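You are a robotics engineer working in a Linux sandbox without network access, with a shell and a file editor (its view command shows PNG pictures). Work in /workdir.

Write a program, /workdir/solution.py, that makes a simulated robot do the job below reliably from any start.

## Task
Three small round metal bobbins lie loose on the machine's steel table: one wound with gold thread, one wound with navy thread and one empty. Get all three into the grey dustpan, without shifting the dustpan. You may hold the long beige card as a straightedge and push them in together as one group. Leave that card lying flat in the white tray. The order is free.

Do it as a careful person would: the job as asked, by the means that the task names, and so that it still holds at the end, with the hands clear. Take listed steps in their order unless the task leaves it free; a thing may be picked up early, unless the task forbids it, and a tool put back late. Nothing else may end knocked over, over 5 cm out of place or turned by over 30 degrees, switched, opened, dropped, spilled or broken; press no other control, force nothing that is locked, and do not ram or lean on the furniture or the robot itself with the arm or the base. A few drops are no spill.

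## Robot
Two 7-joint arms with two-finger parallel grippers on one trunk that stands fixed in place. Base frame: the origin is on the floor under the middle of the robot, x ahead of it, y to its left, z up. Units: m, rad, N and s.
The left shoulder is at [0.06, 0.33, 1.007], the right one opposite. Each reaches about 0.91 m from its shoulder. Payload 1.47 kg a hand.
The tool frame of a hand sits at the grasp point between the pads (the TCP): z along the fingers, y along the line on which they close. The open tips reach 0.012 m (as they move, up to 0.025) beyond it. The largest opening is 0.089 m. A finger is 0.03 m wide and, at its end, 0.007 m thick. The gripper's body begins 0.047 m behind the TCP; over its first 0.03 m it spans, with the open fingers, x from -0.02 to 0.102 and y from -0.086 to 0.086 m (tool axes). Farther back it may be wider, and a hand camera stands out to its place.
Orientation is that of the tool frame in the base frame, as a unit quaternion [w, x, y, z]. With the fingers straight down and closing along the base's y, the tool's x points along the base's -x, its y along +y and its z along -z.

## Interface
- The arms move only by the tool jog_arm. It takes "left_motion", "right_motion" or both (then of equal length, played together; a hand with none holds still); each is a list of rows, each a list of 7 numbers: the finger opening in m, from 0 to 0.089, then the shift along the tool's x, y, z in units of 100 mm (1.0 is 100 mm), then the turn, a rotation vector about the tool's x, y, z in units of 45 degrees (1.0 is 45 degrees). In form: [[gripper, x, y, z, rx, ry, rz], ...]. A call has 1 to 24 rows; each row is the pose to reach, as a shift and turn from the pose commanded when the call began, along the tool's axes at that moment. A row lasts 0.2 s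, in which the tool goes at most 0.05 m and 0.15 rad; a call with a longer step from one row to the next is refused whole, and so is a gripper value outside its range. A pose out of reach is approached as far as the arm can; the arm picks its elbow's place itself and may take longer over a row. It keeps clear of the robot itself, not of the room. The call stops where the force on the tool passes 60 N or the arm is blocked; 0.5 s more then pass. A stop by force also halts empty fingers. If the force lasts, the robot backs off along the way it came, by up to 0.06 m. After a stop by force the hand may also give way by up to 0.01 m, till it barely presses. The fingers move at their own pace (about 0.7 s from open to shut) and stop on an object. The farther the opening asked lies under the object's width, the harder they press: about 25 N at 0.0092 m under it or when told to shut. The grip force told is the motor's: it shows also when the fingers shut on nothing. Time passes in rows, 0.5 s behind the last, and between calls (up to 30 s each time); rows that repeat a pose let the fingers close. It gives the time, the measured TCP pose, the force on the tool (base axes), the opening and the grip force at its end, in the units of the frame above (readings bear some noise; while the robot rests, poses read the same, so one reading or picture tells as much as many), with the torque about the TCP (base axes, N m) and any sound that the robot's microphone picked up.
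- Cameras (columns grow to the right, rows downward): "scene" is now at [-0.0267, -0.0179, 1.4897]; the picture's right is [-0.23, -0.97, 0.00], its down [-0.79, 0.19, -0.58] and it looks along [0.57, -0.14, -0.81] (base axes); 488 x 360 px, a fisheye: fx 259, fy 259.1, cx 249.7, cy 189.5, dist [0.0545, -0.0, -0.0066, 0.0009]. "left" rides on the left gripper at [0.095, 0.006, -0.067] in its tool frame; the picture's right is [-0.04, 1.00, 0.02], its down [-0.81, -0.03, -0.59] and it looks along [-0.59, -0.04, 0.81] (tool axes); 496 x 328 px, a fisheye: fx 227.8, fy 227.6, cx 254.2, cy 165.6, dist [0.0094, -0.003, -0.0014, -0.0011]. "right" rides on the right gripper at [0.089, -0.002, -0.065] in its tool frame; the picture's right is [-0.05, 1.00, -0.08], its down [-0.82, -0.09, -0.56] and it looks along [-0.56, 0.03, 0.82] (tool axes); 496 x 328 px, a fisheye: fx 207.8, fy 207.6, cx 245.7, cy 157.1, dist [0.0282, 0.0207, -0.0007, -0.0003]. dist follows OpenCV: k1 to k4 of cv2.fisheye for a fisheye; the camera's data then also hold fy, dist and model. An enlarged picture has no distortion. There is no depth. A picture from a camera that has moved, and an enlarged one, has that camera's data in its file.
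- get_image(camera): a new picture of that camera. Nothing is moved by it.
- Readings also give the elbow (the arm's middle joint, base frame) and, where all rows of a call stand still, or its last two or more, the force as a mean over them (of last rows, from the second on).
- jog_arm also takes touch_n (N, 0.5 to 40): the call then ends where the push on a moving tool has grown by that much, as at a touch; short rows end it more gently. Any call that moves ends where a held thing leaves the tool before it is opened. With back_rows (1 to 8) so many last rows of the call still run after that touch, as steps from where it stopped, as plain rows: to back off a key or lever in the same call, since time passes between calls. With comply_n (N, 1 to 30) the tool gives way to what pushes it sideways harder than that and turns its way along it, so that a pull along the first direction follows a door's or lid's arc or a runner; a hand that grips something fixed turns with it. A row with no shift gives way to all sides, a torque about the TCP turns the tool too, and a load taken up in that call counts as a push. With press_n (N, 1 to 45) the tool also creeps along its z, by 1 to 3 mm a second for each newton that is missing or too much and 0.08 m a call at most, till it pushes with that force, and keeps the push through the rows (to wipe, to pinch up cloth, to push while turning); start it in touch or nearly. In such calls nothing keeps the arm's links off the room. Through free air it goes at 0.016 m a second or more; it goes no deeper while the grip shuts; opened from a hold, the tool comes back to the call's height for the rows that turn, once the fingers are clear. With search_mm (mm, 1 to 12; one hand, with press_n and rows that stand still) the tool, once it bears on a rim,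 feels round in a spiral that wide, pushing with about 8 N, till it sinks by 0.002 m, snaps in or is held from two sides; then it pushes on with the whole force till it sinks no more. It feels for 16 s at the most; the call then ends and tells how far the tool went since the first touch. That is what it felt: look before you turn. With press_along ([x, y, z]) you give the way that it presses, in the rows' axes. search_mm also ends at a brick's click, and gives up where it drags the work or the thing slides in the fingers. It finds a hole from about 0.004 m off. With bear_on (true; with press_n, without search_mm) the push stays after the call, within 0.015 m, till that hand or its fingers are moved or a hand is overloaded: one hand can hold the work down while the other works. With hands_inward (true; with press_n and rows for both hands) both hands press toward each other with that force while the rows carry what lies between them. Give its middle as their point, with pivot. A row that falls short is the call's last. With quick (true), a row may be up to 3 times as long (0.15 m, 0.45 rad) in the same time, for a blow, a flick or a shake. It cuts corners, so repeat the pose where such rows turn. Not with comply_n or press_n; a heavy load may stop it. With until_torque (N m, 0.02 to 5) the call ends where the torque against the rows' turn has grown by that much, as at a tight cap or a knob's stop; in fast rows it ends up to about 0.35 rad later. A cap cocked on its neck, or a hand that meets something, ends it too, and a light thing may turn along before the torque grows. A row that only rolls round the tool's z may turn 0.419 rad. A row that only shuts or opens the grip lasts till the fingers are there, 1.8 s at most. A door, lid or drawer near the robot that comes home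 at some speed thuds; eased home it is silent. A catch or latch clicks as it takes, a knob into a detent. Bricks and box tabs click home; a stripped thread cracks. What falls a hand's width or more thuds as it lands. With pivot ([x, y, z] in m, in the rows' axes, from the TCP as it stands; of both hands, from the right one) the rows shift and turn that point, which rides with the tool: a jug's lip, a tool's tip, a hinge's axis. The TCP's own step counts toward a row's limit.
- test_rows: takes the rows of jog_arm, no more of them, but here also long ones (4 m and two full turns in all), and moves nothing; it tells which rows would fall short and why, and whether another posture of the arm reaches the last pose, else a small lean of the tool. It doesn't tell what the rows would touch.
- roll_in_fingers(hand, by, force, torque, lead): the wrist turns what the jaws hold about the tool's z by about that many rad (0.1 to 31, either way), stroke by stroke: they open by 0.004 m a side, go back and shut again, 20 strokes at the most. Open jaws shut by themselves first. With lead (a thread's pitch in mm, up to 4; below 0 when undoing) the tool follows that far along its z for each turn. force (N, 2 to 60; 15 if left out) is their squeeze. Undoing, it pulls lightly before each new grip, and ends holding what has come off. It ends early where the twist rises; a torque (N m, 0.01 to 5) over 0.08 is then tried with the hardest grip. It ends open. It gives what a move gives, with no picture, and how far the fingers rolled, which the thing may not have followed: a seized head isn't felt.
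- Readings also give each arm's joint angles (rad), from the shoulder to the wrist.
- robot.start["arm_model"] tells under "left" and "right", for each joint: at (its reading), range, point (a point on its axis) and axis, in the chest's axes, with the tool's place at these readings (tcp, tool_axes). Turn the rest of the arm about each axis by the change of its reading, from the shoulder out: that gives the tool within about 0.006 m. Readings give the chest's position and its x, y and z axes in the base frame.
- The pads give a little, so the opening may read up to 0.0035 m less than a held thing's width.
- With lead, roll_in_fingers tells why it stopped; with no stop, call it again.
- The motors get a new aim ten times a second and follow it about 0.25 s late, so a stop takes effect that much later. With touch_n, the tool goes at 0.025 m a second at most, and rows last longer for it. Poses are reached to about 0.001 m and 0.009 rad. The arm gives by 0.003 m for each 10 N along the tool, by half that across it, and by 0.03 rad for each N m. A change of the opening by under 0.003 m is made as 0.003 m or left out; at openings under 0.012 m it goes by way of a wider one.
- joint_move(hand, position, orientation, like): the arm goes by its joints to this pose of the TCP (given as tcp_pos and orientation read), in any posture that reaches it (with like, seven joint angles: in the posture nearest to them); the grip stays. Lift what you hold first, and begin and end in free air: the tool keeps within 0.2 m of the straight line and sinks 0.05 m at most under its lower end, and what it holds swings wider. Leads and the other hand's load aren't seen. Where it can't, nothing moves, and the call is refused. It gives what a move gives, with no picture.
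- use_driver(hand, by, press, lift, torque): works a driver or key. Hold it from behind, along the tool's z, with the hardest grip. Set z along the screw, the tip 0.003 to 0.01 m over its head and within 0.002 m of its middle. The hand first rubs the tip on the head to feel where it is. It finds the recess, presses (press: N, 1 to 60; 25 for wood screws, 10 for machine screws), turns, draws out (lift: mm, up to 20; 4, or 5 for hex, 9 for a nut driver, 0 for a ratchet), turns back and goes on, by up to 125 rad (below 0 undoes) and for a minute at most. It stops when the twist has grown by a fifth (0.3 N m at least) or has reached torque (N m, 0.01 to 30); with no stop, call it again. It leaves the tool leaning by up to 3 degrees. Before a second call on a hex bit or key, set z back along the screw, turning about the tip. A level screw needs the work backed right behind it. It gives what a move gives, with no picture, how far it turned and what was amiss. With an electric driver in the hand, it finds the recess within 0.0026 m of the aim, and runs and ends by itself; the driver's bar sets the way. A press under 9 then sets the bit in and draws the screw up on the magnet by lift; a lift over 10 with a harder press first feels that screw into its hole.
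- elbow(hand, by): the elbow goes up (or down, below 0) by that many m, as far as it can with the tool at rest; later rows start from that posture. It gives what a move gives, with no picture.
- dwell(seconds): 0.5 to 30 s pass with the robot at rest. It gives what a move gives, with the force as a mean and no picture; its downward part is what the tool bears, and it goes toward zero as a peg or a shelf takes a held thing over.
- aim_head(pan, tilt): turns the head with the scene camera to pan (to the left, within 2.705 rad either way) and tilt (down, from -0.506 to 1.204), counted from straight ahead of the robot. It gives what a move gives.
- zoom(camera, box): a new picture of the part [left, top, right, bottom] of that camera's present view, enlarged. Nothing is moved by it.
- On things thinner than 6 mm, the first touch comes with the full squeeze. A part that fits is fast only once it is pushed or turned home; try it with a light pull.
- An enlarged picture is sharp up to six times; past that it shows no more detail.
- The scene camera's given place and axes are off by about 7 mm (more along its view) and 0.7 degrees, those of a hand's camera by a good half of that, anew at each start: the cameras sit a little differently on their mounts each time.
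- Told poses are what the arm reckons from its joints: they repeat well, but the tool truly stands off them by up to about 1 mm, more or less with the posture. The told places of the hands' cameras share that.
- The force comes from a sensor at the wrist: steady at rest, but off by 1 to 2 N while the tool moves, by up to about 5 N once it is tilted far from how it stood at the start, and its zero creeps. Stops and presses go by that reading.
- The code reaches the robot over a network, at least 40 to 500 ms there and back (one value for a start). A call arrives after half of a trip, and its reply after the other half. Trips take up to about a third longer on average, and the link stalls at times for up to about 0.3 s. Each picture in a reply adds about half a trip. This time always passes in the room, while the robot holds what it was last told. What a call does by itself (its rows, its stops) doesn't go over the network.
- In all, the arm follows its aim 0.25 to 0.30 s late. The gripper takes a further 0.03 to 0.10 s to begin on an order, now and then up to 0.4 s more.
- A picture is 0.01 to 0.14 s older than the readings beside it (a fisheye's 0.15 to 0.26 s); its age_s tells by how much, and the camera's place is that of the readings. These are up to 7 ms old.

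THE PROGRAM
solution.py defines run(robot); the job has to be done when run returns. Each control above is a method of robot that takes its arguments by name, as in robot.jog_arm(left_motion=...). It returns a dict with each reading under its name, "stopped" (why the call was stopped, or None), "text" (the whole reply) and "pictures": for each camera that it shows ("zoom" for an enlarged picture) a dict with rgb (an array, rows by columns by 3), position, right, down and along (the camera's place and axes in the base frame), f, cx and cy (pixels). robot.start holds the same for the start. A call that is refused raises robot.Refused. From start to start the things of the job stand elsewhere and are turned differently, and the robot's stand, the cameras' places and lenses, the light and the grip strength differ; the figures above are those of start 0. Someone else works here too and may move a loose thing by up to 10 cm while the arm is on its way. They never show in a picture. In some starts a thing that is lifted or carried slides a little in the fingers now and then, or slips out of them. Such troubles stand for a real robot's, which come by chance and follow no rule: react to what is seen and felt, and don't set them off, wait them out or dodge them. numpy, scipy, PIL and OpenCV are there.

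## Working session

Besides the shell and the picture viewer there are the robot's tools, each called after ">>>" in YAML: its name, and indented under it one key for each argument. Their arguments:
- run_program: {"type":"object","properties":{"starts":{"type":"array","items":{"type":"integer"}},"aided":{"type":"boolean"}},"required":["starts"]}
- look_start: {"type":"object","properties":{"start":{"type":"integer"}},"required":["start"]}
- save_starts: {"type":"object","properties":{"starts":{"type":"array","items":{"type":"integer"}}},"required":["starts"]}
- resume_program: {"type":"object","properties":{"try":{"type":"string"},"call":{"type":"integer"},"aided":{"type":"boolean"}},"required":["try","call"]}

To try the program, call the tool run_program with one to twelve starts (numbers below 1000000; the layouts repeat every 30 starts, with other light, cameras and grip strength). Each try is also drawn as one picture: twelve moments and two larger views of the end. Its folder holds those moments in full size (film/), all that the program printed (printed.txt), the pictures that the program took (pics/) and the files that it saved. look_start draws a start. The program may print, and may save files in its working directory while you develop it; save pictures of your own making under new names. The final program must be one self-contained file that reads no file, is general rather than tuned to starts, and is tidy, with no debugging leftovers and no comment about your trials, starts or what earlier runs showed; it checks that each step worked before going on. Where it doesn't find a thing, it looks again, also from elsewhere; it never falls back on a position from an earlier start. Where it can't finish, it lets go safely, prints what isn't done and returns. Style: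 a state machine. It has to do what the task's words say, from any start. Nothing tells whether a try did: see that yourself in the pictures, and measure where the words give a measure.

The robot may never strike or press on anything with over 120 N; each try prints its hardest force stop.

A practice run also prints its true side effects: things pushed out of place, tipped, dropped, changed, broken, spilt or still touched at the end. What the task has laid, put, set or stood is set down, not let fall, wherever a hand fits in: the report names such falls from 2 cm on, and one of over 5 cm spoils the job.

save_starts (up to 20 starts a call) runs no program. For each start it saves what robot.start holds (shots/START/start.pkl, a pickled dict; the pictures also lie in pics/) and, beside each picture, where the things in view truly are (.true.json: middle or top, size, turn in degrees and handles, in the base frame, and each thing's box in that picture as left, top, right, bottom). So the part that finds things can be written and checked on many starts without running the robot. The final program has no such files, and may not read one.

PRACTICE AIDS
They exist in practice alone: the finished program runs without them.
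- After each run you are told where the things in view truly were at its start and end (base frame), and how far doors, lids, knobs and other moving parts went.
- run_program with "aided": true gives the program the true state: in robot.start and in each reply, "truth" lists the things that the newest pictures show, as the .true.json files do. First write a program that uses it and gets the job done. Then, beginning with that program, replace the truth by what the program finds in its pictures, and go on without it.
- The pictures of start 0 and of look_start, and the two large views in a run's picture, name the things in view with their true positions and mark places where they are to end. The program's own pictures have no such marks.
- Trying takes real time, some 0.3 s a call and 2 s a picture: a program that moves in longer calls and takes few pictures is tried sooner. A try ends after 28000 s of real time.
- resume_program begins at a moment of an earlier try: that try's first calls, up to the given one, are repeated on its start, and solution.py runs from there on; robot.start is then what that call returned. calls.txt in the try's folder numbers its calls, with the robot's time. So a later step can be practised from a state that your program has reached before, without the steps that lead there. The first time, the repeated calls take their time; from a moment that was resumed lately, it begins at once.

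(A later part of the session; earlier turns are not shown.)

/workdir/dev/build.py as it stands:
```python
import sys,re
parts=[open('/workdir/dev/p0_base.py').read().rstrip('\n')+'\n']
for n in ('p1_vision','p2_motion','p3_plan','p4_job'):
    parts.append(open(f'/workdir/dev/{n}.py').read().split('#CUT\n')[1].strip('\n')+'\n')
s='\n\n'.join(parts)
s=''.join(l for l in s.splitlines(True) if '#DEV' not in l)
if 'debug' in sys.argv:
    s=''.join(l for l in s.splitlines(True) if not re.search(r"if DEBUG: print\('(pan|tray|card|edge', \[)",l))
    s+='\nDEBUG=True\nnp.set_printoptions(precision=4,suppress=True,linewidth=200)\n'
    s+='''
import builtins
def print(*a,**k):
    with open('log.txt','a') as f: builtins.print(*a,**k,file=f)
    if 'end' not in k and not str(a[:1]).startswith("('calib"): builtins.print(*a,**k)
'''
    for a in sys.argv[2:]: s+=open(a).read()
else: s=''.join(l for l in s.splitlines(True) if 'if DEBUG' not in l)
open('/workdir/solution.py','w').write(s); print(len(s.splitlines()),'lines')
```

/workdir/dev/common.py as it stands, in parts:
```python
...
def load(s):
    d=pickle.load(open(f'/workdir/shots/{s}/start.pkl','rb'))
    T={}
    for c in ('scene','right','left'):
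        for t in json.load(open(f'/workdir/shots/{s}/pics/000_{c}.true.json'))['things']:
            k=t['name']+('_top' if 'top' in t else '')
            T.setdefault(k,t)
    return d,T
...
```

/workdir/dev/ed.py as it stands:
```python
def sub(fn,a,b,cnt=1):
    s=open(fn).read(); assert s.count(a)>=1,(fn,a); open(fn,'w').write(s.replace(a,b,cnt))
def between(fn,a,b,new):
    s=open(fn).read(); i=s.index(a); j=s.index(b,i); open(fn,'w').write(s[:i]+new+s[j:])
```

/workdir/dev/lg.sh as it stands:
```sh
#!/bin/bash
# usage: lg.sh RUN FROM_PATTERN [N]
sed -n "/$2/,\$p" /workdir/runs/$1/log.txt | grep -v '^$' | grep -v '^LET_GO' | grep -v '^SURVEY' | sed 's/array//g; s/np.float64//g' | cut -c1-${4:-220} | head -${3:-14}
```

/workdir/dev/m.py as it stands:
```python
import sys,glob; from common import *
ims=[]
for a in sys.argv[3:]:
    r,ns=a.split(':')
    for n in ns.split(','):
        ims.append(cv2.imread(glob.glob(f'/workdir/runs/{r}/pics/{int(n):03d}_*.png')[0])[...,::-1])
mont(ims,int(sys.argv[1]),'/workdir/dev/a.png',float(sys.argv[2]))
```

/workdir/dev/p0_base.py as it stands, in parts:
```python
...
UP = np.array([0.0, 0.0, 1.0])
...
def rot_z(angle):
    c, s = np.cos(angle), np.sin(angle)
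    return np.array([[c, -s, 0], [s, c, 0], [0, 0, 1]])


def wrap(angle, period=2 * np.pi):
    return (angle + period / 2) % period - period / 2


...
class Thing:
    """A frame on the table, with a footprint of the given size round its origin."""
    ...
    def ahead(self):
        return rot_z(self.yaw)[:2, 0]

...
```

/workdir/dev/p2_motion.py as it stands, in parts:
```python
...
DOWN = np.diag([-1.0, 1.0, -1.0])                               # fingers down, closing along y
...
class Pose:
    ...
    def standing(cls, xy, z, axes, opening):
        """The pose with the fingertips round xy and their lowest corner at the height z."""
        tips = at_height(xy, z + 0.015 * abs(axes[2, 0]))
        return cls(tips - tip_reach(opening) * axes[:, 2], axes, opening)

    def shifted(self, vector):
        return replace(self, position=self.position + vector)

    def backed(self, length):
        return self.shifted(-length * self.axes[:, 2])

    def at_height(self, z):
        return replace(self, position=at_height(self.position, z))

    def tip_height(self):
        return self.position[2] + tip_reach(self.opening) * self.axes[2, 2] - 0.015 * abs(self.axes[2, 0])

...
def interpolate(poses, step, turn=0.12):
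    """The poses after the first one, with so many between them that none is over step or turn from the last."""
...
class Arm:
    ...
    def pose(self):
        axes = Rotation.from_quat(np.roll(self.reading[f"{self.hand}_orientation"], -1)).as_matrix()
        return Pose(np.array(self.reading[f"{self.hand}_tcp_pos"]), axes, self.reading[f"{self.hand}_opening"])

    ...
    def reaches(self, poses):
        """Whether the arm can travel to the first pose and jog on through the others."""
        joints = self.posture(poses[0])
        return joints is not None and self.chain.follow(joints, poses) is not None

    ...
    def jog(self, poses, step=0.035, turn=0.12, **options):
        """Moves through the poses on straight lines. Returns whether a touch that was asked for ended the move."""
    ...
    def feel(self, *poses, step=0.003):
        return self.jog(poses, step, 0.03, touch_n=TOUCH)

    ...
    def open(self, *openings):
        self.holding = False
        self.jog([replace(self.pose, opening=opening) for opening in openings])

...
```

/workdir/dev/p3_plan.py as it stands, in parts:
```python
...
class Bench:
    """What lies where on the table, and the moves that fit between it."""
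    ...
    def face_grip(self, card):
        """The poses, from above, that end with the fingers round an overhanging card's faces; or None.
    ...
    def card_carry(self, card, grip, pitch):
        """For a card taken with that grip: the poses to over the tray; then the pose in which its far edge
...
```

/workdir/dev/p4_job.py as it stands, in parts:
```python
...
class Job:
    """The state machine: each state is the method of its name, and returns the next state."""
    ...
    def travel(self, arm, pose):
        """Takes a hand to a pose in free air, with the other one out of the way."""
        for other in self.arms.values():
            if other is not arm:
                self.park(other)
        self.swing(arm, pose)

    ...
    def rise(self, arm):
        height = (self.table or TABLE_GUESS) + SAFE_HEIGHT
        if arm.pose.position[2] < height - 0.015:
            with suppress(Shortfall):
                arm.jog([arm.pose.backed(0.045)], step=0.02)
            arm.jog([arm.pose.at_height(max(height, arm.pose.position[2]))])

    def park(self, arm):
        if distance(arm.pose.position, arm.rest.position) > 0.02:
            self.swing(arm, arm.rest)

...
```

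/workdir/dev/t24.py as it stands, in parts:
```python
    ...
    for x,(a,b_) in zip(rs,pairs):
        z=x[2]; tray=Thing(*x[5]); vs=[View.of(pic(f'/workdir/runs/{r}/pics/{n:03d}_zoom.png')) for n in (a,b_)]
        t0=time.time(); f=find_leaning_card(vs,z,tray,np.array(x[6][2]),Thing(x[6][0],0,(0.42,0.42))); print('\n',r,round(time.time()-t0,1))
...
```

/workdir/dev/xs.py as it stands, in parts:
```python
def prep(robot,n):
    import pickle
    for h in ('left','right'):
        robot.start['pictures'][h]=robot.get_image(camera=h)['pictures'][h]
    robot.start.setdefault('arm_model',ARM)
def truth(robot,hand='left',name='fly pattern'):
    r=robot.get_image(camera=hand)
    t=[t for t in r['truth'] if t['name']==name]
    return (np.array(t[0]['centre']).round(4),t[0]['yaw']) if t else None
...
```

```bash
cd /workdir && dev/lg.sh 029_start14 RELEASE 12 240; echo; dev/lg.sh 029_start146 GAUGE 40 240; echo; dev/lg.sh 029_start158 RELEASE 12 240; for r in 14 146 158; do ls runs/029_start$r/pics | grep png | sed 's/_zoom.png//; s/.png//' | tr '\n' ' '; echo; done
```

```text
LAY_CARD @333.1 RELEASE 12 [9, 10, 11, 12, 13, 14, 15, 16, 17, 18] LAY_CARD: practice release
CHECK_CARD @348.0 above 0.59 gap 0.1008 
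INSPECT_RIM @359.2 lean [(([0.489, 0.151]), 6, -88, (0.055))] 
PUSH_CARD_OFF_RIM @368.7 rim 40.1 
MEASURE_CARD @396.6 agree [-1.8 -0.9] above 0.63 at [ 36.4 107.1] 0.6 [0.0635 0.1999] 
SLIDE_CARD @410.1 seen (([ 0.4, 47.5]), (-0.1), ([0.0645, 0.1277])) SLIDE_CARD: the card isn't where it was seen
MEASURE_CARD @421.2 agree [0.2 0.2] above 0.63 at [ 36.7 106.1] 0.6 [0.0636 0.2001] 
SLIDE_CARD @434.8 seen (([ 0.5, 33.7]), (-0.1), ([0.0643, 0.1547])) SLIDE_CARD: the card isn't where it was seen
MEASURE_CARD @446.2 agree [-0.2 -0.2] above 0.63 at [ 36.4 106.4] 0.6 [0.0635 0.1997] 
SLIDE_CARD @460.0 seen None SLIDE_CARD: the card isn't where it was seen
MEASURE_CARD @472.8 agree [0.3 0.2] above 0.63 at [ 36.9 106.2] 0.6 [0.0634 0.1998] 
SLIDE_CARD @487.4 seen (([-0. ,  4.9]), (-0.0), ([0.064 , 0.2124])) SLIDE_CARD: the card isn't where it was seen

GAUGE_TABLE @6.2 table 0.9265 (36, 534, -23) (29, 645, 150) (25, 683, 110) (6, 696, -524) 
PICK_BOBBIN @20.7 calib right [523.1 -35.2  -0.5  -0.4  -0.3] [-0.   0.1 -0.1 -0.1  0.1 -0. ]
agree [-11.7 -11.8] 
PICK_BOBBIN @39.5 agree [-0.3 -0.7] tip 0.2 width 0.0254 [-0.1, 0.0, 0.0] 
PLACE_BOBBIN @60.6 set 4.9 
PICK_BOBBIN @75.6 agree [-7.4 -3.7] tip -0.0 width 0.0254 [0.2, -0.1, 0.0] 
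PLACE_BOBBIN @93.4 set 16.9 
PICK_BOBBIN @106.5 agree [ 4.8 -1.9] tip 0.1 width 0.0254 [-0.4, 0.1, 0.0] 
PLACE_BOBBIN @128.0 set 13.4 
MEASURE_CARD @145.8 calib left [553.7  92.8  -1.8   0.4  -0.7] [-0.1 -0.   0.1 -0.1  0.   0.1]
agree [2.7 2.3] above 0.69 at [130.8  80.3] -3.8 [0.0672 0.2111] 
SLIDE_CARD @167.3 edge [ 3.5 33.6] 
SLIDE_CARD @183.0 seen (([-0.2,  1.1]), (0.1), ([0.0684, 0.2128])) tip 0.3 left 7 to [36.2 35.3] 26 open 0.0827 0.0832 0.3 
MEASURE_CARD @212.2 agree [1.8 3.2] above 0.68 at [37.7 34.8] 26.1 [0.0684 0.2118] 
SLIDE_CARD @223.6 seen (([0.1, 1.4]), (0.2), ([0.068 , 0.2121])) tip 0.7 left 5 to [18.2 25.2] 26 open 0.085 0.0844 0.9 
MEASURE_CARD @245.8 agree [0.7 1.5] above 0.69 at [22.9 30.4] 26.3 [0.068  0.2112] 
TAKE_CARD @256.1 
LAY_CARD @266.1 RELEASE 14 [10, 11, 12, 13, 14, 15, 16, 17, 18, 19, 20] LAY_CARD: practice release
CHECK_CARD @278.6 above 0.61 gap 0.1137 
INSPECT_RIM @287.2 lean [(([0.481, 0.19 ]), -27, -77, (0.039)), (([0.487, 0.21 ]), -17, 103, (0.587)), (([0.489, 0.198]), -23, 103, (0.273))] 
PUSH_CARD_OFF_RIM @295.2 rim 38.5 
CHECK_CARD @318.6 above 0.7 gap 0.0745 
INSPECT_RIM @328.1 lean [(([0.511, 0.152]), -56, None, (0.034)), (([0.514, 0.148]), -57, -77, (0.21))] 
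MEASURE_CARD @334.6 agree [-0.4  0. ] above 0.7 at [ 89.  145.2] -60.7 [0.0686 0.2112] 
SLIDE_CARD @342.6 SLIDE_CARD: there is no free way for the card to the table's edge
CHECK_CARD @363.8 above 0.7 gap 0.074 
INSPECT_RIM @373.3 lean [(([0.511, 0.152]), -56, None, (0.032)), (([0.514, 0.148]), -57, -77, (0.213))] 
MEASURE_CARD @379.9 agree [-1.5  0. ] above 0.71 at [ 88.3 144.8] -60.9 [0.069  0.2121] 
SLIDE_CARD @388.7 SLIDE_CARD: there is no free way for the card to the table's edge
CHECK_CARD @410.2 above 0.7 gap 0.071 
INSPECT_RIM @418.7 lean [(([0.51, 0.15]), -56, None, (0.032)), (([0.513, 0.146]), -57, -77, (0.201))] 
MEASURE_CARD @425.1 agree [0.1 2.3] above 0.71 at [ 88.7 142.7] -60.7 [0.069 0.212] 
SLIDE_CARD @433.1 SLIDE_CARD: there is no free way for the card to the table's edge
CHECK_CARD @454.2 above 0.7 gap 0.0725 
INSPECT_RIM @462.8 lean [(([0.511, 0.152]), -56, None, (0.032)), (([0.514, 0.148]), -57, -77, (0.218))] 
MEASURE_CARD @470.9 agree [-1.3 -0.2] above 0.71 at [ 88.2 144.9] -60.7 [0.0688 0.2118] 
SLIDE_CARD @478.8 SLIDE_CARD: there is no free way for the card to the table's edge
CHECK_CARD @500.1 above 0.7 gap 0.0722 
INSPECT_RIM @508.5 lean [(([0.511, 0.152]), -56, None, (0.032)), (([0.514, 0.148]), -57, -77, (0.213))] 
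MEASURE_CARD @516.6 agree [-0.5  0.2] above 0.71 at [ 89.1 144.5] -60.8 [0.0687 0.2111] 

LAY_CARD @221.0 RELEASE 12 [11, 12, 13, 14, 15, 16, 17, 18, 19, 20, 21, 22] LAY_CARD: practice release
MEASURE_CARD @233.1 agree [0.5 3.8] above 0.72 at [90.3 51.1] 7.3 [0.0718 0.2024] 
SLIDE_CARD @245.6 seen (([-0.4,  0.1]), (-0.2), ([0.0719, 0.2043])) tip 0.0 left 9 to [36.2 43.9] 30 open 0.0876 0.0878 0.2 
MEASURE_CARD @271.6 agree [-0.6  0.4] above 0.73 at [34.6 52.2] 26.4 [0.0718 0.2036] 
SLIDE_CARD @282.6 seen (([-1. , -0.6]), (-0.2), ([0.0717, 0.2037])) tip 0.8 left 5 to [18.2 44. ] 26 open 0.0876 0.0878 0.9 
MEASURE_CARD @301.9 agree [-0.3 -0.9] above 0.72 at [22.7 46. ] 27.1 [0.0715 0.2027] 
TAKE_CARD @312.8 
LAY_CARD @323.7 down [ 0.2 -0.2  0.2] [-0.03 -0.03 -0.03] 
CHECK_CARD @345.5 above 0.72 gap -0.022 Done: the three bobbins are in the dustpan and the card lies flat in the tray.
000_left 000_right 000_scene 005_scene 006 007 008 009 019 021 024 026 042_scene 043 044 045 046 049 065_scene 066 067 068 069 072 087_scene 088 089 090 091 094 096 099 101 113 125_scene 126 127 128 129 131 134 137 141_scene 142 143 144 145 147 149 153 162_scene 163 164 165 166 168 170 184_scene 185 186 187 188 190 192 195 207_scene 208 209 210 211 213 215 218 222_scene 223 224 225 226 228 230 233 237_scene 238 239 240 241 243 245 248 252_scene 253 254 255 256 258 260 263 267_scene 268 269 270 271 273 275 278 282_scene 283 284 285 286 288 290 293 296_scene 297 298 299 300 302 304 307 310_scene 311 312 313 314 316 318 321 324_scene 325 326 327 328 
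000_left 000_right 000_scene 005_scene 006 007 008 009 019 021 024 027_scene 028 029 030 031 034 050_scene 051 052 053 054 057 072_scene 073 074 075 076 079 094_scene 095 096 097 098 100 103 105 108 120 131_scene 132 133 134 135 137 139 143 152_scene 153 154 155 156 158 160 174_scene 175 176 177 178 180 182 185 197_scene 198 199 200 201 203 205 207 210 212 216_scene 217 218 219 220 222 224 226 229 231 235_scene 236 237 238 239 241 243 245 247 250 253_scene 254 255 256 257 259 261 263 265 267 271_scene 272 273 274 275 277 279 281 283 285 289_scene 290 291 292 293 295 297 299 301 303 307_scene 308 309 310 311 
000_left 000_right 000_scene 005_scene 006 007 008 009 019 021 024 027 043_scene 044 045 046 047 050 065_scene 066 067 068 069 072 087_scene 088 089 090 091 093 096 098 101 113 124_scene 125 126 127 128 130 132 146_scene 147 148 149 150 152 154 158 168_scene 169 170 171 172 174 176 180 188_scene 189 190 191 192 194 196 204_left 213_scene 214 215 216 217 219 
```

```bash
cd /workdir/dev && export OMP_NUM_THREADS=1 && python3 m.py 4 0.68 029_start14:218,248 029_start146:182,205,57,79,97,98 029_start158:101,132,154,176; grep -n "SURVEY" ../runs/029_start146/log.txt | head -8 | cut -c1-200; grep -n "" ../runs/029_start158/log.txt | sed -n 1,26p | cut -c1-200; python3 - <<'E'
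import pickle,numpy as np
f=open('/workdir/runs/029_start158/bench.pkl','rb')
try:
    while 1:
        r=pickle.load(f); print(r[0],r[1],'tray',r[5][0].round(4),round(np.degrees(r[5][1]),1),np.round(r[5][2],4),'card',r[6][0].round(3),round(np.degrees(r[6][1])))
except EOFError: pass
E
```

```text
2:SURVEY @0.0 (37, 541, -23) (29, 652, 152) (26, 691, 111) (5, 704, -530) 
6:SURVEY @35.9 (40, 534, -23) (31, 645, 150) (26, 683, 110) (6, 696, -524) 
9:SURVEY @68.1 way 1 0.014 (30, 633, 138) (27, 671, 97) (14, 689, -303) (6, 684, -537) 
12:SURVEY @101.4 (57, 558, -315) (29, 625, 134) (12, 683, -309) (6, 679, -544) 
15:SURVEY @136.8 (57, 564, -317) (54, 628, -320) (11, 689, -311) (7, 684, -546) 
20:SURVEY @207.0 (53, 567, -315) (51, 631, -318) (11, 692, -309) (7, 687, -544) (6, 431, 52) (6, 463, 72) 
23:SURVEY @240.5 (56, 569, -312) (56, 633, -314) (12, 693, -305) (6, 689, -541) (5, 417, 46) 
29:SURVEY @272.7 (55, 569, -310) (52, 634, -313) (11, 694, -304) (6, 690, -539) (5, 542, 222) (5, 515, 240) 
1:
2:SURVEY @0.0 (68, 508, -119) (43, 517, 40) (36, 642, -133) (4, 614, -621) 
3:GAUGE_TABLE @6.2 table 0.9265 (64, 502, -118) (41, 511, 40) (37, 634, -132) (5, 607, -614) 
4:PICK_BOBBIN @21.5 calib right [ 498.1 -118.2   -0.4    0.1   -0.2] [ 0.  0. -0.  0. -0. -0.]
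5:agree [-4.   0.4] 
6:PICK_BOBBIN @36.5 agree [0.6 0.9] tip 0.1 width 0.0253 [0.2, -0.2, 0.0] 
7:PLACE_BOBBIN @51.6 set 4.5 
8:SURVEY @58.6 (63, 498, -117) (43, 508, 41) (35, 633, -383) (5, 604, -612) 
9:PICK_BOBBIN @65.6 agree [-0.9 -1.5] tip 3.1 width 0.0255 [0.5, 0.0, 0.1] 
10:PLACE_BOBBIN @84.1 set 7.5 
11:SURVEY @91.5 (55, 525, -371) (45, 507, 40) (38, 632, -385) (5, 603, -614) 
12:PICK_BOBBIN @97.6 agree [-1.3  1.1] tip -0.3 width 0.0255 [0.1, 0.1, 0.0] 
13:PLACE_BOBBIN @116.8 set 4.7 
14:SURVEY @125.8 (55, 523, -370) (52, 573, -377) (34, 630, -384) (4, 602, -613) (4, 556, -85) 
15:MEASURE_CARD @131.0 calib left [550.5 -60.   -2.4   1.4  -1.1] [-0.1  0.3 -0.2 -0.3  0.3 -0. ]
16:agree [ 0.2 -1.7] above 0.73 at [ 86.2 -50.8] 0.2 [0.07   0.2038] 
17:SLIDE_CARD @153.8 edge [  0.2 -53.2] 
18:SLIDE_CARD @169.2 seen (array([0.4, 1.6]), np.float64(0.1), array([0.0717, 0.205 ])) tip 0.1 left 9 to [ 36.2 -53.3] -30 open 0.0856 0.086 0.7 
19:SURVEY @193.9 (55, 524, -372) (52, 574, -379) (35, 631, -385) (6, 477, -83) (4, 602, -614) 
20:MEASURE_CARD @198.7 agree [-0.7 -2. ] above 0.69 at [ 31.2 -57. ] -29.7 [0.0718 0.2026] 
21:TAKE_CARD @209.9 
22:LAY_CARD @221.0 RELEASE 12 [11, 12, 13, 14, 15, 16, 17, 18, 19, 20, 21, 22] LAY_CARD: practice release
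23:
24:LET_GO @227.1 
25:SURVEY @227.1 (55, 523, -374) (52, 573, -381) (34, 630, -387) (4, 601, -616) 
26:MEASURE_CARD @233.1 agree [0.5 3.8] above 0.72 at [90.3 51.1] 7.3 [0.0718 0.2024] 
slide_card 169.2 tray [0.607  0.2267] 85.6 [0.2136 0.2497] card [ 0.551 -0.06 ] -5
slide_card 193.9 tray [0.607  0.2267] 85.6 [0.2136 0.2497] card [ 0.551 -0.06 ] -5
slide_card 266.8 tray [0.6023 0.26  ] 84.7 [0.2132 0.2497] card [0.564 0.047] 2
slide_card 296.9 tray [0.6026 0.2613] 84.6 [0.2128 0.2493] card [0.509 0.049] 21
```

View /workdir/dev/a.png

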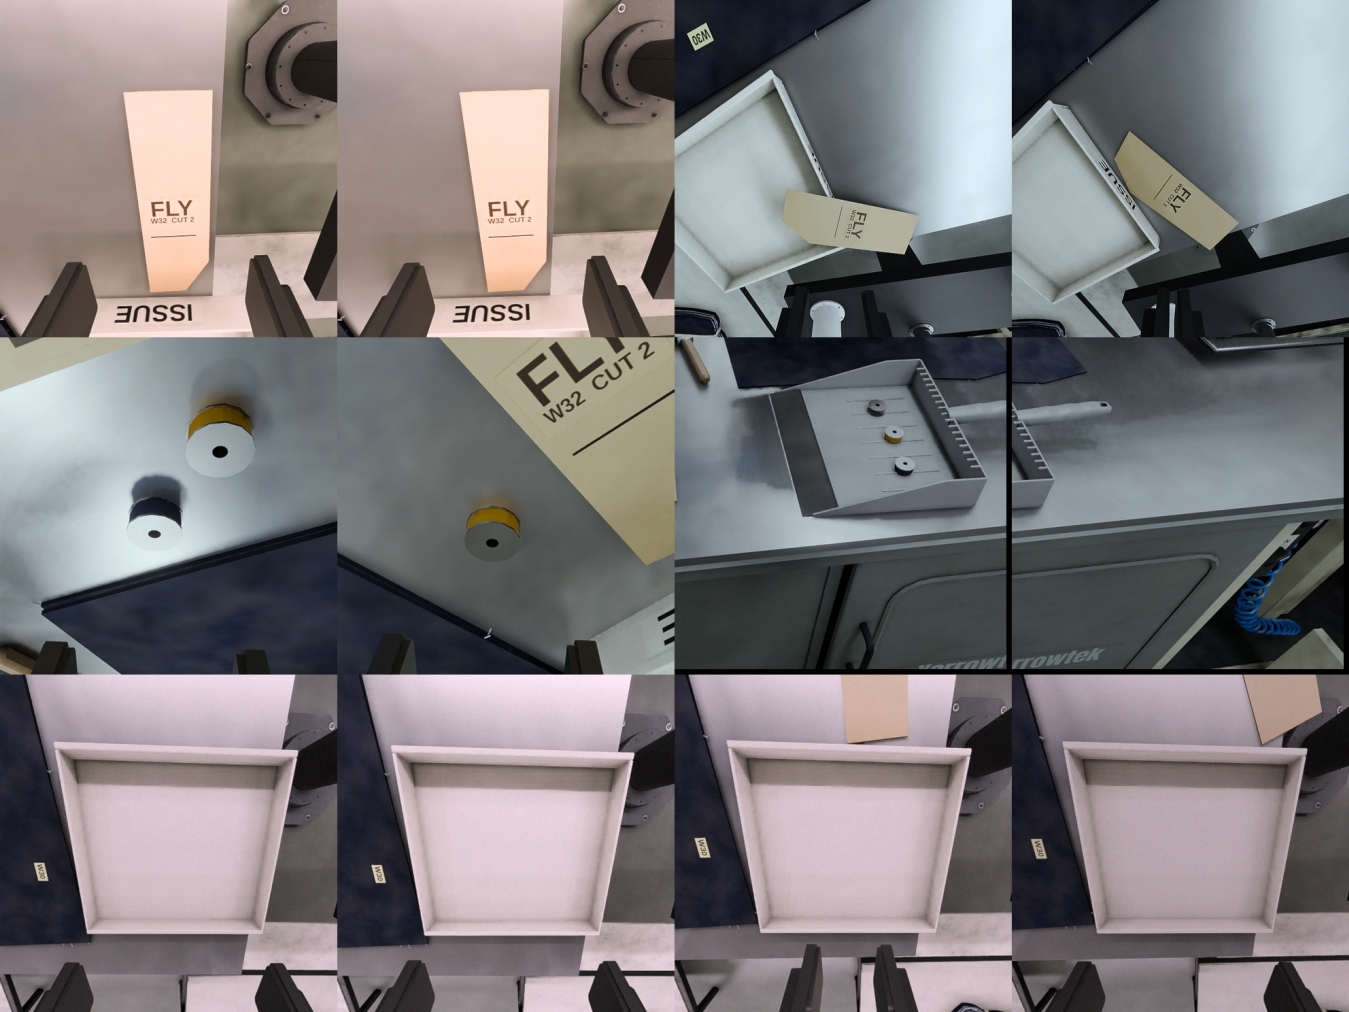

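```bash
cd /workdir/dev && sed -n '118,134p' ../runs/029_start158/calls.txt; cat xs.py x2.py x1.py; ls old; ls ../runs | tr '\n' ' ' | cut -c1-600
```

```text
118 233.1 s joint_move
119 234.2 s aim_head
120 234.2 s get_image
121 234.3 s zoom
122 234.4 s zoom
123 234.5 s zoom
124 234.6 s zoom
125 241.6 s joint_move
126 241.6 s zoom
127 245.6 s joint_move
128 245.7 s zoom
129 251.0 s joint_move
130 252.8 s jog_arm
131 252.8 s zoom
132 257.5 s jog_arm
133 259.8 s jog_arm
134 265.2 s jog_arm

def prep(robot,n):
    import pickle
    for h in ('left','right'):
        robot.start['pictures'][h]=robot.get_image(camera=h)['pictures'][h]
    robot.start.setdefault('arm_model',ARM)
def truth(robot,hand='left',name='fly pattern'):
    r=robot.get_image(camera=hand)
    t=[t for t in r['truth'] if t['name']==name]
    return (np.array(t[0]['centre']).round(4),t[0]['yaw']) if t else None
ARM= {'left': {'at': [0.66183, -0.24714, 0.08954, 1.46887, 0.02339, 1.91847, -2.38464], 'range': [[-3.05433, 3.05433], [-2.02458, 2.05949], [-3.05433, 3.05433], [-0.05236, 3.15905], [-3.05433, 3.05433], [-1.65806, 3.10669], [-3.05433, 3.05433]], 'point': [[0.06, 0.33, 0.0], [0.06, 0.33, 0.0], [0.0035, 0.374, 0.2841], [0.0406, 0.3392, 0.2969], [0.2543, 0.135, 0.4865], [0.2543, 0.135, 0.4865], [0.3095, 0.0828, 0.3895]], 'axis': [[0.0, 0.0, -1.0], [0.6145, 0.7889, 0.0], [0.193, -0.1503, -0.9696], [0.6805, 0.7325, 0.0219], [-0.6836, 0.6453, -0.341], [0.6865, 0.7272, -0.0002], [-0.0001, 0.0004, 1.0]], 'slides': [False, False, False, False, False, False, False], 'tcp': [0.3096, 0.0827, 0.2397], 'tool_axes': [[-1.0, -0.0004, -0.0001], [-0.0004, 1.0, -0.0004], [0.0001, -0.0004, -1.0]]}, 'right': {'at': [1.27357, -0.39008, -0.51121, 1.50709, -0.2042, 1.9703, -2.42863], 'range': [[-3.05433, 3.05433], [-2.02458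, 2.05949], [-3.05433, 3.05433], [-0.05236, 3.15905], [-3.05433, 3.05433], [-1.65806, 3.10669], [-3.05433, 3.05433]], 'point': [[0.06, -0.33, 0.0], [0.06, -0.33, 0.0], [0.0274, -0.4365, 0.271], [0.0643, -0.4036, 0.2884], [0.2905, -0.228, 0.4918], [0.2905, -0.228, 0.4918], [0.348, -0.1782, 0.3949]], 'axis': [[0.0, 0.0, 1.0], [-0.9562, 0.2928, 0.0], [-0.1113, -0.3636, 0.9249], [-0.7014, 0.6881, 0.186], [0.6955, 0.6036, 0.3898], [-0.6552, 0.7554, -0.0007], [0.0011, 0.0, -1.0]], 'slides': [False, False, False, False, False, False, False], 'tcp': [0.3482, -0.1782, 0.2451], 'tool_axes': [[-1.0, -0.0016, -0.0011], [-0.0016, 1.0, 0.0], [0.0011, 0.0, -1.0]]}}

def run(robot):
    r=robot.start; print(r['text'][:900])
    prep(robot,0); job=Job(robot); a=job.arms['right']; a.jog([a.pose.backed(0.045)],step=0.02); print(a.reading['right_opening'],a.reading['right_grasp_force'])

def run(robot):
    np.set_printoptions(precision=2)
    job=Job(robot); job.clear_hands(); arm=job.left
    for ex,y,ang,txy,tyaw in ((0.405,0.09,30,(0.488,0.38),0),(0.46,-0.03,-33,(0.611,0.234),-0.07),(0.46,0.04,-25,(0.506,0.346),0.03),(0.42,-0.11,-31,(0.527,0.217),-0.14)):
        b=Bench(1.02,Thing(np.array([ex,0.])),Thing(np.array([0.55,-0.45]),1.57,PAN_SIZE),Thing(np.array(txy),tyaw,TRAY_SIZE),[])
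        card=b.edge.part([CARD_INSET,y],np.array([0.064,0.2]),np.radians(ang))
        for pitch in (22,55):
            ap=b.face_grip(card); c,l=b.card_carry(card,ap[-1],pitch)
            arm.travel(ap[0]); print('CASE',y,ang,pitch,arm.reaches(ap+c+l))
            arm.jog(ap[1:]+c[:2])
            for p in c[2:]+l:
                t=arm.reading['time_s']; n=len(interpolate([arm.pose,p],0.02,0.1))
                try: arm.jog([p],step=0.02,turn=0.1); m=''
                except Setback as e: m=arm.reading['text'][-250:].replace('\n',' ')
                print('  ',arm.joints,round(arm.reading['time_s']-t-0.2*n,1),m)
            arm.jog([arm.pose.shifted(0.08*UP)])
p0_base.py
p1_vision.py
p1_vision_b.py
p1_vision_c.py
p2_motion.py
p3_plan.py
p4_job.py
002_start1 004_start0 005_start0 006_start30 006_start31 006_start32 006_start33 006_start34 006_start35 006_start36 006_start37 006_start38 006_start39 006_start40 006_start41 007_start42 007_start43 007_start44 007_start46 007_start47 007_start48 007_start49 007_start50 007_start51 007_start53 007_start54 007_start57 008_start60 008_start64 009_start60 009_start61 009_start62 009_start63 009_start65 009_start68 009_start70 009_start74 009_start76 009_start83 009_start87 009_start88 010_start88 011_start88 012_start63 013_start63 014_start65 015_start65 016_start65 017_start40 018_start45 018
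```

```bash
cd /workdir/dev && sed -n '106,117p' ../runs/029_start158/calls.txt; awk '$2>330 && $2<362' ../runs/029_start146/calls.txt; cat > x2.py <<'E'

def run(robot):
    r=robot.start; print(r['text'][:500])
    prep(robot,0); job=Job(robot); a=job.left
    robot.zoom(camera='scene',box=[130,130,330,280])
    print(truth(robot),truth(robot,name='issue tray'))
E
python3 build.py debug xs.py x2.py
```

```text
106 206.8 s zoom
107 209.9 s joint_move
108 209.9 s zoom
109 214.7 s joint_move
110 216.7 s jog_arm
111 219.3 s jog_arm
112 221.0 s jog_arm
113 222.2 s jog_arm
114 225.4 s jog_arm
115 227.1 s jog_arm
116 228.3 s jog_arm
117 229.2 s jog_arm
174 330.8 s joint_move
175 330.9 s zoom
176 334.6 s joint_move
177 334.7 s zoom
178 340.8 s joint_move
179 340.9 s zoom
180 342.6 s joint_move
181 342.7 s zoom
1611 lines
```

>>> resume_program:
  try: "029_start158"
  call: 114
  aided: true

```text
start 158: the program crashed; ended at 226 s after 5 calls; force stops 0; side effects: pattern is still touched; picture: runs/030_start158/film.png
truly, at the start (base frame, m): full gold bobbin middle [0.506, 0.041, 0.93], turned -21.0 degrees; dustpan top [0.583, -0.372, 0.93], turned 82.0 degrees; empty bobbin middle [0.632, -0.132, 0.93], turned 120.0 degrees; full navy bobbin middle [0.498, -0.119, 0.93], turned -7.0 degrees; fly pattern middle [0.553, -0.058, 0.926], turned -5.0 degrees; issue tray top [0.608, 0.228, 0.928], turned 86.0 degrees; issue tray middle [0.608, 0.228, 0.944], turned 86.0 degrees; dustpan middle [0.578, -0.41, 0.956], turned 82.0 degrees
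truly, at the end (base frame, m): full gold bobbin middle [0.575, -0.378, 0.934], turned 15.0 degrees; dustpan top [0.583, -0.372, 0.93], turned 82.0 degrees; empty bobbin middle [0.632, -0.384, 0.934], turned 120.0 degrees; full navy bobbin middle [0.525, -0.371, 0.934], turned -8.0 degrees; fly pattern middle [0.578, 0.063, 0.996], turned -2.0 degrees; issue tray top [0.602, 0.263, 0.928], turned 85.0 degrees; issue tray middle [0.602, 0.263, 0.944], turned 85.0 degrees; back panel middle [0.867, 0.14, 0.929], turned 86.0 degrees; back panel middle [0.867, 0.14, 0.926], turned 85.0 degrees; dustpan middle [0.578, -0.41, 0.956], turned 82.0 degrees; lint brush middle [0.91, -0.149, 0.932], turned 14.0 degrees
truly, parts that move: second pocket setter folder slides from 0 (shut) to 100 (open) mm: -0 at the start, -0 to -0 on the way, -0 at the end; second pocket setter start button slides from 0 (shut) to 5 (open) mm: -0 at the start, -0 to -0 on the way, -0 at the end; second pocket setter emergency stop slides from 0 (shut) to 13 (open) mm: 0 at the start, 0 to 0 on the way, 0 at the end
time_s: 225.4
left_tcp_pos: [0.5455, 0.0034, 1.0267]
left_orientation: [-0.335, 0.642, -0.537, 0.432]
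left_ft_force: [-1.1, -0.2, 0.4]
left_torque: [-0.02, -0.03, -0.07]
left_opening: 0.0028
left_grasp_force: 21.7
left_joint angles: [0.812, 0.0, -0.073, 2.203, -1.717, 0.641, 0.724]
left_elbow: [0.0992, 0.295, 1.3001]
right_tcp_pos: [0.2702, -0.5895, 1.1999]
right_orientation: [0.0, 0.854, 0.519, 0.0]
right_ft_force: [0.4, -0.3, 0.0]
right_torque: [0.03, 0.06, 0.0]
right_opening: 0.04
right_grasp
Traceback (most recent call last):
  File "solution.py", line 1611, in run
    print(truth(robot),truth(robot,name='issue tray'))
                       ~~~~~^^^^^^^^^^^^^^^^^^^^^^^^^
  File "solution.py", line 1604, in truth
    return (np.array(t[0]['centre']).round(4),t[0]['yaw']) if t else None
                     ~~~~^^^^^^^^^^
KeyError: 'centre'
```

```bash
cd /workdir/dev && cat > x2.py <<'E'

def run(robot):
    robot.zoom(camera='scene',box=[60,100,330,300])
E
python3 build.py debug x2.py
```

```text
1597 lines
```

>>> resume_program:
  try: "029_start158"
  call: 108

```text
start 158: the program ran to its end; ended at 210 s after 1 calls; force stops 0; side effects: none; picture: runs/031_start158/film.png
truly, at the start (base frame, m): full gold bobbin middle [0.506, 0.041, 0.93], turned -21.0 degrees; dustpan top [0.583, -0.372, 0.93], turned 82.0 degrees; empty bobbin middle [0.632, -0.132, 0.93], turned 120.0 degrees; full navy bobbin middle [0.498, -0.119, 0.93], turned -7.0 degrees; fly pattern middle [0.553, -0.058, 0.926], turned -5.0 degrees; issue tray top [0.608, 0.228, 0.928], turned 86.0 degrees; issue tray middle [0.608, 0.228, 0.944], turned 86.0 degrees; dustpan middle [0.578, -0.41, 0.956], turned 82.0 degrees
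truly, at the end (base frame, m): full gold bobbin middle [0.575, -0.378, 0.934], turned 15.0 degrees; dustpan top [0.583, -0.372, 0.93], turned 82.0 degrees; empty bobbin middle [0.632, -0.384, 0.934], turned 120.0 degrees; full navy bobbin middle [0.525, -0.371, 0.934], turned -8.0 degrees; fly pattern middle [0.497, -0.056, 0.926], turned -35.0 degrees; issue tray top [0.608, 0.228, 0.928], turned 86.0 degrees; issue tray middle [0.608, 0.228, 0.944], turned 86.0 degrees; back panel middle [0.867, 0.14, 0.929], turned 86.0 degrees; back panel middle [0.867, 0.14, 0.926], turned 85.0 degrees
truly, parts that move: second pocket setter folder slides from 0 (shut) to 100 (open) mm: -0 at the start, -0 to -0 on the way, -0 at the end; second pocket setter start button slides from 0 (shut) to 5 (open) mm: -0 at the start, -0 to -0 on the way, -0 at the end; second pocket setter emergency stop slides from 0 (shut) to 13 (open) mm: 0 at the start, 0 to 0 on the way, 0 at the end
```

>>> resume_program:
  try: "029_start158"
  call: 113

```text
start 158: the program ran to its end; ended at 222 s after 1 calls; force stops 0; side effects: pattern is still touched; picture: runs/032_start158/film.png
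truly, at the start (base frame, m): full gold bobbin middle [0.506, 0.041, 0.93], turned -21.0 degrees; dustpan top [0.583, -0.372, 0.93], turned 82.0 degrees; empty bobbin middle [0.632, -0.132, 0.93], turned 120.0 degrees; full navy bobbin middle [0.498, -0.119, 0.93], turned -7.0 degrees; fly pattern middle [0.553, -0.058, 0.926], turned -5.0 degrees; issue tray top [0.608, 0.228, 0.928], turned 86.0 degrees; issue tray middle [0.608, 0.228, 0.944], turned 86.0 degrees; dustpan middle [0.578, -0.41, 0.956], turned 82.0 degrees
truly, at the end (base frame, m): full gold bobbin middle [0.575, -0.378, 0.934], turned 15.0 degrees; dustpan top [0.583, -0.372, 0.93], turned 82.0 degrees; empty bobbin middle [0.632, -0.384, 0.934], turned 120.0 degrees; full navy bobbin middle [0.525, -0.371, 0.934], turned -8.0 degrees; fly pattern middle [0.496, -0.057, 0.933], turned -35.0 degrees; issue tray top [0.608, 0.228, 0.928], turned 86.0 degrees; dustpan middle [0.578, -0.41, 0.956], turned 82.0 degrees; issue tray middle [0.608, 0.228, 0.944], turned 86.0 degrees
```

```bash
cd /workdir/dev && sed -i "s/np.array(t\[0\]\['centre'\]).round(4)/np.array(t[0].get('centre',t[0].get('top'))).round(4)/" xs.py && cat > x2.py <<'E'

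def run(robot):
    prep(robot,0); job=Job(robot); a=job.left; a.holding=True
    g=a.pose
    end=Pose(np.array([0.5455, 0.0034, 1.0267+0.03]),Rotation.from_quat([0.642, -0.537, 0.432,-0.335]).as_matrix(),0)
    for p in interpolate([g,g.shifted(0.07*UP),end,end.shifted([0,0.1,0])],0.035,0.2):
        a.jog([p],step=0.02,turn=0.1)
        print(a.reading['time_s'],a.pose.position,truth(robot,'scene'),truth(robot,'scene','issue tray'))
E
python3 build.py debug xs.py x2.py
```

```text
1613 lines
```

>>> resume_program:
  try: "029_start158"
  call: 113
  aided: true

```text
start 158: the program ran to its end; ended at 235 s after 32 calls; force stops 0; side effects: pattern is still touched; picture: runs/033_start158/film.png
truly, at the start (base frame, m): full gold bobbin middle [0.506, 0.041, 0.93], turned -21.0 degrees; dustpan top [0.583, -0.372, 0.93], turned 82.0 degrees; empty bobbin middle [0.632, -0.132, 0.93], turned 120.0 degrees; full navy bobbin middle [0.498, -0.119, 0.93], turned -7.0 degrees; fly pattern middle [0.553, -0.058, 0.926], turned -5.0 degrees; issue tray top [0.608, 0.228, 0.928], turned 86.0 degrees; issue tray middle [0.608, 0.228, 0.944], turned 86.0 degrees; dustpan middle [0.578, -0.41, 0.956], turned 82.0 degrees
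truly, at the end (base frame, m): full gold bobbin middle [0.575, -0.378, 0.934], turned 15.0 degrees; dustpan top [0.583, -0.372, 0.93], turned 82.0 degrees; empty bobbin middle [0.632, -0.384, 0.934], turned 120.0 degrees; full navy bobbin middle [0.525, -0.371, 0.934], turned -8.0 degrees; fly pattern middle [0.584, 0.161, 1.021], turned -7.0 degrees; issue tray middle [0.608, 0.228, 0.944], turned 86.0 degrees; back panel middle [0.867, 0.14, 0.929], turned 86.0 degrees
223.4 [ 0.4263 -0.0871  0.9737] (array([ 0.496, -0.057,  0.967]), -35.0) (array([0.608, 0.228, 0.928]), 86.0)
224.6 [ 0.4273 -0.0866  1.0078] (array([ 0.497, -0.056,  1.001]), -35.0) (array([0.608, 0.228, 0.928]), 86.0)
225.8 [ 0.4509 -0.0696  1.0186] (array([ 0.516, -0.032,  1.005]), -28.0) (array([0.608, 0.228, 0.928]), 86.0)
227.1 [ 0.4747 -0.0511  1.0276] (array([ 0.533, -0.006,  1.008]), -22.0) (array([0.608, 0.228, 0.928]), 86.0)
228.3 [ 0.497  -0.033   1.0373] (array([0.549, 0.018, 1.012]), -15.0) (array([0.608, 0.228, 0.944]), 86.0)
229.6 [ 0.5218 -0.0142  1.0456] (array([0.567, 0.041, 1.015]), -9.0) (array([0.608, 0.228, 0.944]), 86.0)
230.8 [0.546  0.004  1.0576] (array([0.577, 0.063, 1.024]), -2.0) (array([0.608, 0.228, 0.928]), 86.0)
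232.0 [0.5452 0.0364 1.0563] (array([0.58 , 0.095, 1.021]), -5.0) (array([0.608, 0.228, 0.944]), 86.0)
233.2 [0.5454 0.0705 1.0568] (array([0.584, 0.128, 1.021]), -7.0) (array([0.608, 0.228, 0.944]), 86.0)
234.4 [0.5453 0.1028 1.0571] (array([0.583, 0.161, 1.021]), -7.0) (array([0.608, 0.228, 0.944]), 86.0)
```

```bash
cd /workdir/dev && python3 - <<'E'
import pickle
f=open('/workdir/runs/029_start158/bench.pkl','rb'); pickle.load(f); r=pickle.load(f); print(r)
T=lambda t:f"Thing(np.array({list(map(float,t[0]))}),{float(t[1])},np.array({list(map(float,t[2]))}))"
open('x2.py','w').write(f'''
def run(robot):
    prep(robot,0); job=Job(robot); a=job.left; a.holding=True
    b=Bench({r[2]},{T(r[3])},{T(r[4])},{T(r[5])},[])
    card=Thing(np.array([0.497,-0.056]),np.radians(-35),np.array([0.0718,0.2026]))
    carry,lay=b.card_carry(card,b.face_grip(card)[-1],22)
    for p in interpolate(carry,0.02,0.1)[:15]:
        a.jog([p],step=0.021,turn=0.11)
        print(a.reading['time_s'],a.pose.position,a.joints,truth(robot,'scene'),truth(robot,'scene','issue tray'))
''')
E
python3 build.py debug xs.py x2.py
```

```text
('slide_card', 193.9, np.float64(0.9264790237700596), (array([ 0.46936596, -0.00168386]), -0.08975817418995033, (0.0, 0.0)), (array([ 0.58062562, -0.34901723]), np.float64(1.4312386386998677), (0.216, 0.245)), (array([0.60704507, 0.22673109]), np.float64(1.494672487991565), array([0.21358105, 0.24971736])), (array([ 0.55051708, -0.06003984]), np.float64(-0.08618673549194522), array([0.06999934, 0.20379292])))
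1614 lines
```

>>> resume_program:
  try: "029_start158"
  call: 113
  aided: true

```text
start 158: the program ran to its end; ended at 238 s after 47 calls; force stops 0; side effects: pattern is still touched; picture: runs/034_start158/film.png
truly, at the start (base frame, m): full gold bobbin middle [0.506, 0.041, 0.93], turned -21.0 degrees; dustpan top [0.583, -0.372, 0.93], turned 82.0 degrees; empty bobbin middle [0.632, -0.132, 0.93], turned 120.0 degrees; full navy bobbin middle [0.498, -0.119, 0.93], turned -7.0 degrees; fly pattern middle [0.553, -0.058, 0.926], turned -5.0 degrees; issue tray top [0.608, 0.228, 0.928], turned 86.0 degrees; issue tray middle [0.608, 0.228, 0.944], turned 86.0 degrees; dustpan middle [0.578, -0.41, 0.956], turned 82.0 degrees
truly, at the end (base frame, m): full gold bobbin middle [0.575, -0.378, 0.934], turned 15.0 degrees; dustpan top [0.583, -0.372, 0.93], turned 82.0 degrees; empty bobbin middle [0.632, -0.384, 0.934], turned 120.0 degrees; full navy bobbin middle [0.525, -0.371, 0.934], turned -8.0 degrees; fly pattern middle [0.58, 0.09, 0.996], turned 13.0 degrees; issue tray middle [0.608, 0.228, 0.944], turned 86.0 degrees; back panel middle [0.867, 0.14, 0.929], turned 86.0 degrees; lint brush middle [0.91, -0.149, 0.932], turned 14.0 degrees; dustpan middle [0.578, -0.41, 0.956], turned 82.0 degrees
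223.2 [ 0.4325 -0.0831  0.9534] [ 0.949  0.106  0.017  2.536 -2.745  1.1    1.384] (array([ 0.503, -0.053,  0.946]), -35.0) (array([0.608, 0.228, 0.928]), 86.0)
224.3 [ 0.4364 -0.0876  0.968 ] [ 0.944  0.084  0.017  2.513 -2.742  1.066  1.363] (array([ 0.506, -0.058,  0.96 ]), -35.0) (array([0.608, 0.228, 0.928]), 86.0)
225.3 [ 0.4491 -0.0869  0.9797] [ 0.922  0.047  0.002  2.463 -2.745  0.923  1.346] (array([ 0.518, -0.057,  0.969]), -35.0) (array([0.608, 0.228, 0.928]), 86.0)
226.3 [ 0.4635 -0.0868  0.9934] [ 0.897  0.026 -0.017  2.396 -2.758  0.782  1.319] (array([ 0.533, -0.056,  0.982]), -35.0) (array([0.608, 0.228, 0.928]), 86.0)
227.3 [ 0.4759 -0.087   1.005 ] [ 0.876  0.017 -0.033  2.325 -2.754  0.644  1.295] (array([ 0.544, -0.056,  0.991]), -35.0) (array([0.608, 0.228, 0.928]), 86.0)
228.4 [ 0.4898 -0.0886  1.0185] [ 0.857  0.024 -0.049  2.238 -2.733  0.513  1.25 ] (array([ 0.558, -0.057,  1.003]), -35.0) (array([0.608, 0.228, 0.944]), 86.0)
229.5 [ 0.4967 -0.0741  1.0164] [ 0.853  0.014 -0.051  2.262 -2.601  0.553  1.171] (array([ 0.562, -0.037,  1.   ]), -30.0) (array([0.608, 0.228, 0.944]), 86.0)
230.5 [ 0.5056 -0.0642  1.0174] [ 0.855  0.017 -0.049  2.26  -2.429  0.588  1.054] (array([ 0.567, -0.021,  1.001]), -25.0) (array([0.608, 0.228, 0.944]), 86.0)
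231.5 [ 0.5133 -0.0502  1.0181] [ 0.855  0.016 -0.045  2.269 -2.286  0.644  0.974] (array([ 0.57 , -0.002,  1.   ]), -19.0) (array([0.608, 0.228, 0.944]), 86.0)
232.5 [ 0.5207 -0.039   1.017 ] [ 0.859  0.024 -0.042  2.265 -2.159  0.696  0.892] (array([0.573, 0.014, 0.999]), -14.0) (array([0.608, 0.228, 0.944]), 86.0)
233.5 [ 0.5293 -0.0268  1.0171] [ 0.86   0.038 -0.037  2.257 -2.059  0.764  0.864] (array([0.576, 0.03 , 0.998]), -9.0) (array([0.608, 0.228, 0.944]), 86.0)
234.6 [ 0.5375 -0.0143  1.0172] [ 0.864  0.056 -0.031  2.236 -1.939  0.826  0.803] (array([0.579, 0.046, 0.998]), -3.0) (array([0.608, 0.228, 0.944]), 86.0)
235.6 [ 0.5436 -0.0028  1.0168] [ 0.866  0.075 -0.026  2.211 -1.838  0.887  0.759] (array([0.577, 0.061, 0.997]), 2.0) (array([0.608, 0.228, 0.944]), 86.0)
236.6 [0.5528 0.0106 1.0166] [ 0.867  0.106 -0.023  2.175 -1.749  0.962  0.738] (array([0.578, 0.078, 0.996]), 8.0) (array([0.608, 0.228, 0.944]), 86.0)
237.6 [0.5612 0.0217 1.0174] [ 0.866  0.136 -0.023  2.133 -1.665  1.014  0.709] (array([0.58 , 0.091, 0.996]), 13.0) (array([0.608, 0.228, 0.944]), 86.0)
```

```bash
cd /workdir/dev && cat > x2.py <<'E'

def run(robot):
    prep(robot,0); job=Job(robot); a=job.left; z=0.9265; job.table=z
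    for force,op,d in ((3,0.004,0.02),(6,0.004,0.02),(4,0.05,0.02),(10,0.05,0.02)):
        job.park(a)
        xy,yaw=truth(robot,'scene'); card=Thing(xy[:2],wrap(np.radians(yaw),np.pi))
        for roll in (0,np.pi):
            p=Pose.standing(card.xy,z,rot_z(card.yaw+roll)@DOWN,op); q=p.shifted(at_height(d*card.ahead(),0.))
            if a.reaches([p.backed(0.1),p,q]): break
        job.travel(a,p.backed(0.1)); a.jog([p.backed(0.1)]*4+[p.backed(0.02)]); a.feel(p.backed(-0.005))
        print('tip',a.pose.tip_height()-z)
        a.jog([a.pose]*3+[q.at_height(a.pose.position[2])],step=0.004,press_n=force); print(a.reading['left_ft_force'])
        job.park(a); print(force,op,xy,yaw,truth(robot,'scene'))
E
python3 build.py debug xs.py x2.py
```

```text
1618 lines
```

>>> resume_program:
  try: "029_start146"
  call: 181
  aided: true

```text
start 146: the program crashed; ended at 361 s after 9 calls; force stops 0; side effects: none; picture: runs/035_start146/film.png
truly, at the start (base frame, m): full gold bobbin middle [0.63, 0.133, 0.931], turned 156.0 degrees; dustpan top [0.612, -0.288, 0.93], turned 91.0 degrees; empty bobbin middle [0.523, -0.035, 0.931], turned 136.0 degrees; full navy bobbin middle [0.667, 0.093, 0.931], turned -15.0 degrees; fly pattern middle [0.554, 0.092, 0.927], turned -179.0 degrees; issue tray top [0.533, 0.345, 0.929], turned 13.0 degrees; dustpan middle [0.613, -0.326, 0.957], turned 91.0 degrees; issue tray middle [0.533, 0.345, 0.945], turned 13.0 degrees
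truly, at the end (base frame, m): full gold bobbin middle [0.621, -0.308, 0.934], turned 155.0 degrees; dustpan top [0.614, -0.292, 0.93], turned 91.0 degrees; full navy bobbin middle [0.561, -0.305, 0.934], turned -16.0 degrees; fly pattern middle [0.529, 0.135, 0.927], turned 130.0 degrees; issue tray top [0.533, 0.345, 0.929], turned 13.0 degrees; issue tray middle [0.533, 0.345, 0.945], turned 13.0 degrees; back panel middle [0.804, 0.224, 0.93], turned 95.0 degrees; back panel middle [0.804, 0.224, 0.927], turned 94.0 degrees; lint brush middle [0.834, -0.046, 0.933], turned 13.0 degrees; dustpan middle [0.615, -0.33, 0.957], turned 91.0 degrees
truly, parts that move: second pocket setter folder slides from 0 (shut) to 100 (open) mm: -0 at the start, -0 to -0 on the way, -0 at the end; second pocket setter start button slides from 0 (shut) to 5 (open) mm: -0 at the start, -0 to -0 on the way, -0 at the end; second pocket setter emergency stop slides from 0 (shut) to 13 (open) mm: 0 at the start, 0 to 0 on the way, 0 at the end
tip 0.002966831368744205
[-0.6, 0.3, 2.5]
Traceback (most recent call last):
  File "solution.py", line 1618, in run
    job.park(a); print(force,op,xy,yaw,truth(robot,'scene'))
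    ~~~~~~~~^^^
  File "solution.py", line 1216, in park
    self.swing(arm, arm.rest)
    ~~~~~~~~~~^^^^^^^^^^^^^^^
  File "solution.py", line 1197, in swing
    self.rise(arm)
    ~~~~~~~~~^^^^^
  File "solution.py", line 1211, in rise
    arm.jog([arm.pose.backed(0.045)], step=0.02)
    ~~~~~~~^^^^^^^^^^^^^^^^^^^^^^^^^^^^^^^^^^^^^
  File "solution.py", line 655, in jog
    raise Setback(stopped)
<run_path>.Setback: stopped in row 3 (left hand): the held thing left the tool; the commanded pose is now the measured one
```

```bash
cd /workdir/dev && python3 - <<'E'
from ed import *
sub('x2.py',"((3,0.004,0.02),(6,0.004,0.02),(4,0.05,0.02),(10,0.05,0.02))","((4,0.05,0.04),(4,0.03,0.04),(8,0.05,0.04))")
sub('x2.py',"        job.park(a); print(force","        try: job.rise(a)\n        except Setback as e: print(e)\n        job.park(a); print(force")
E
python3 build.py debug xs.py x2.py
```

```text
1620 lines
```

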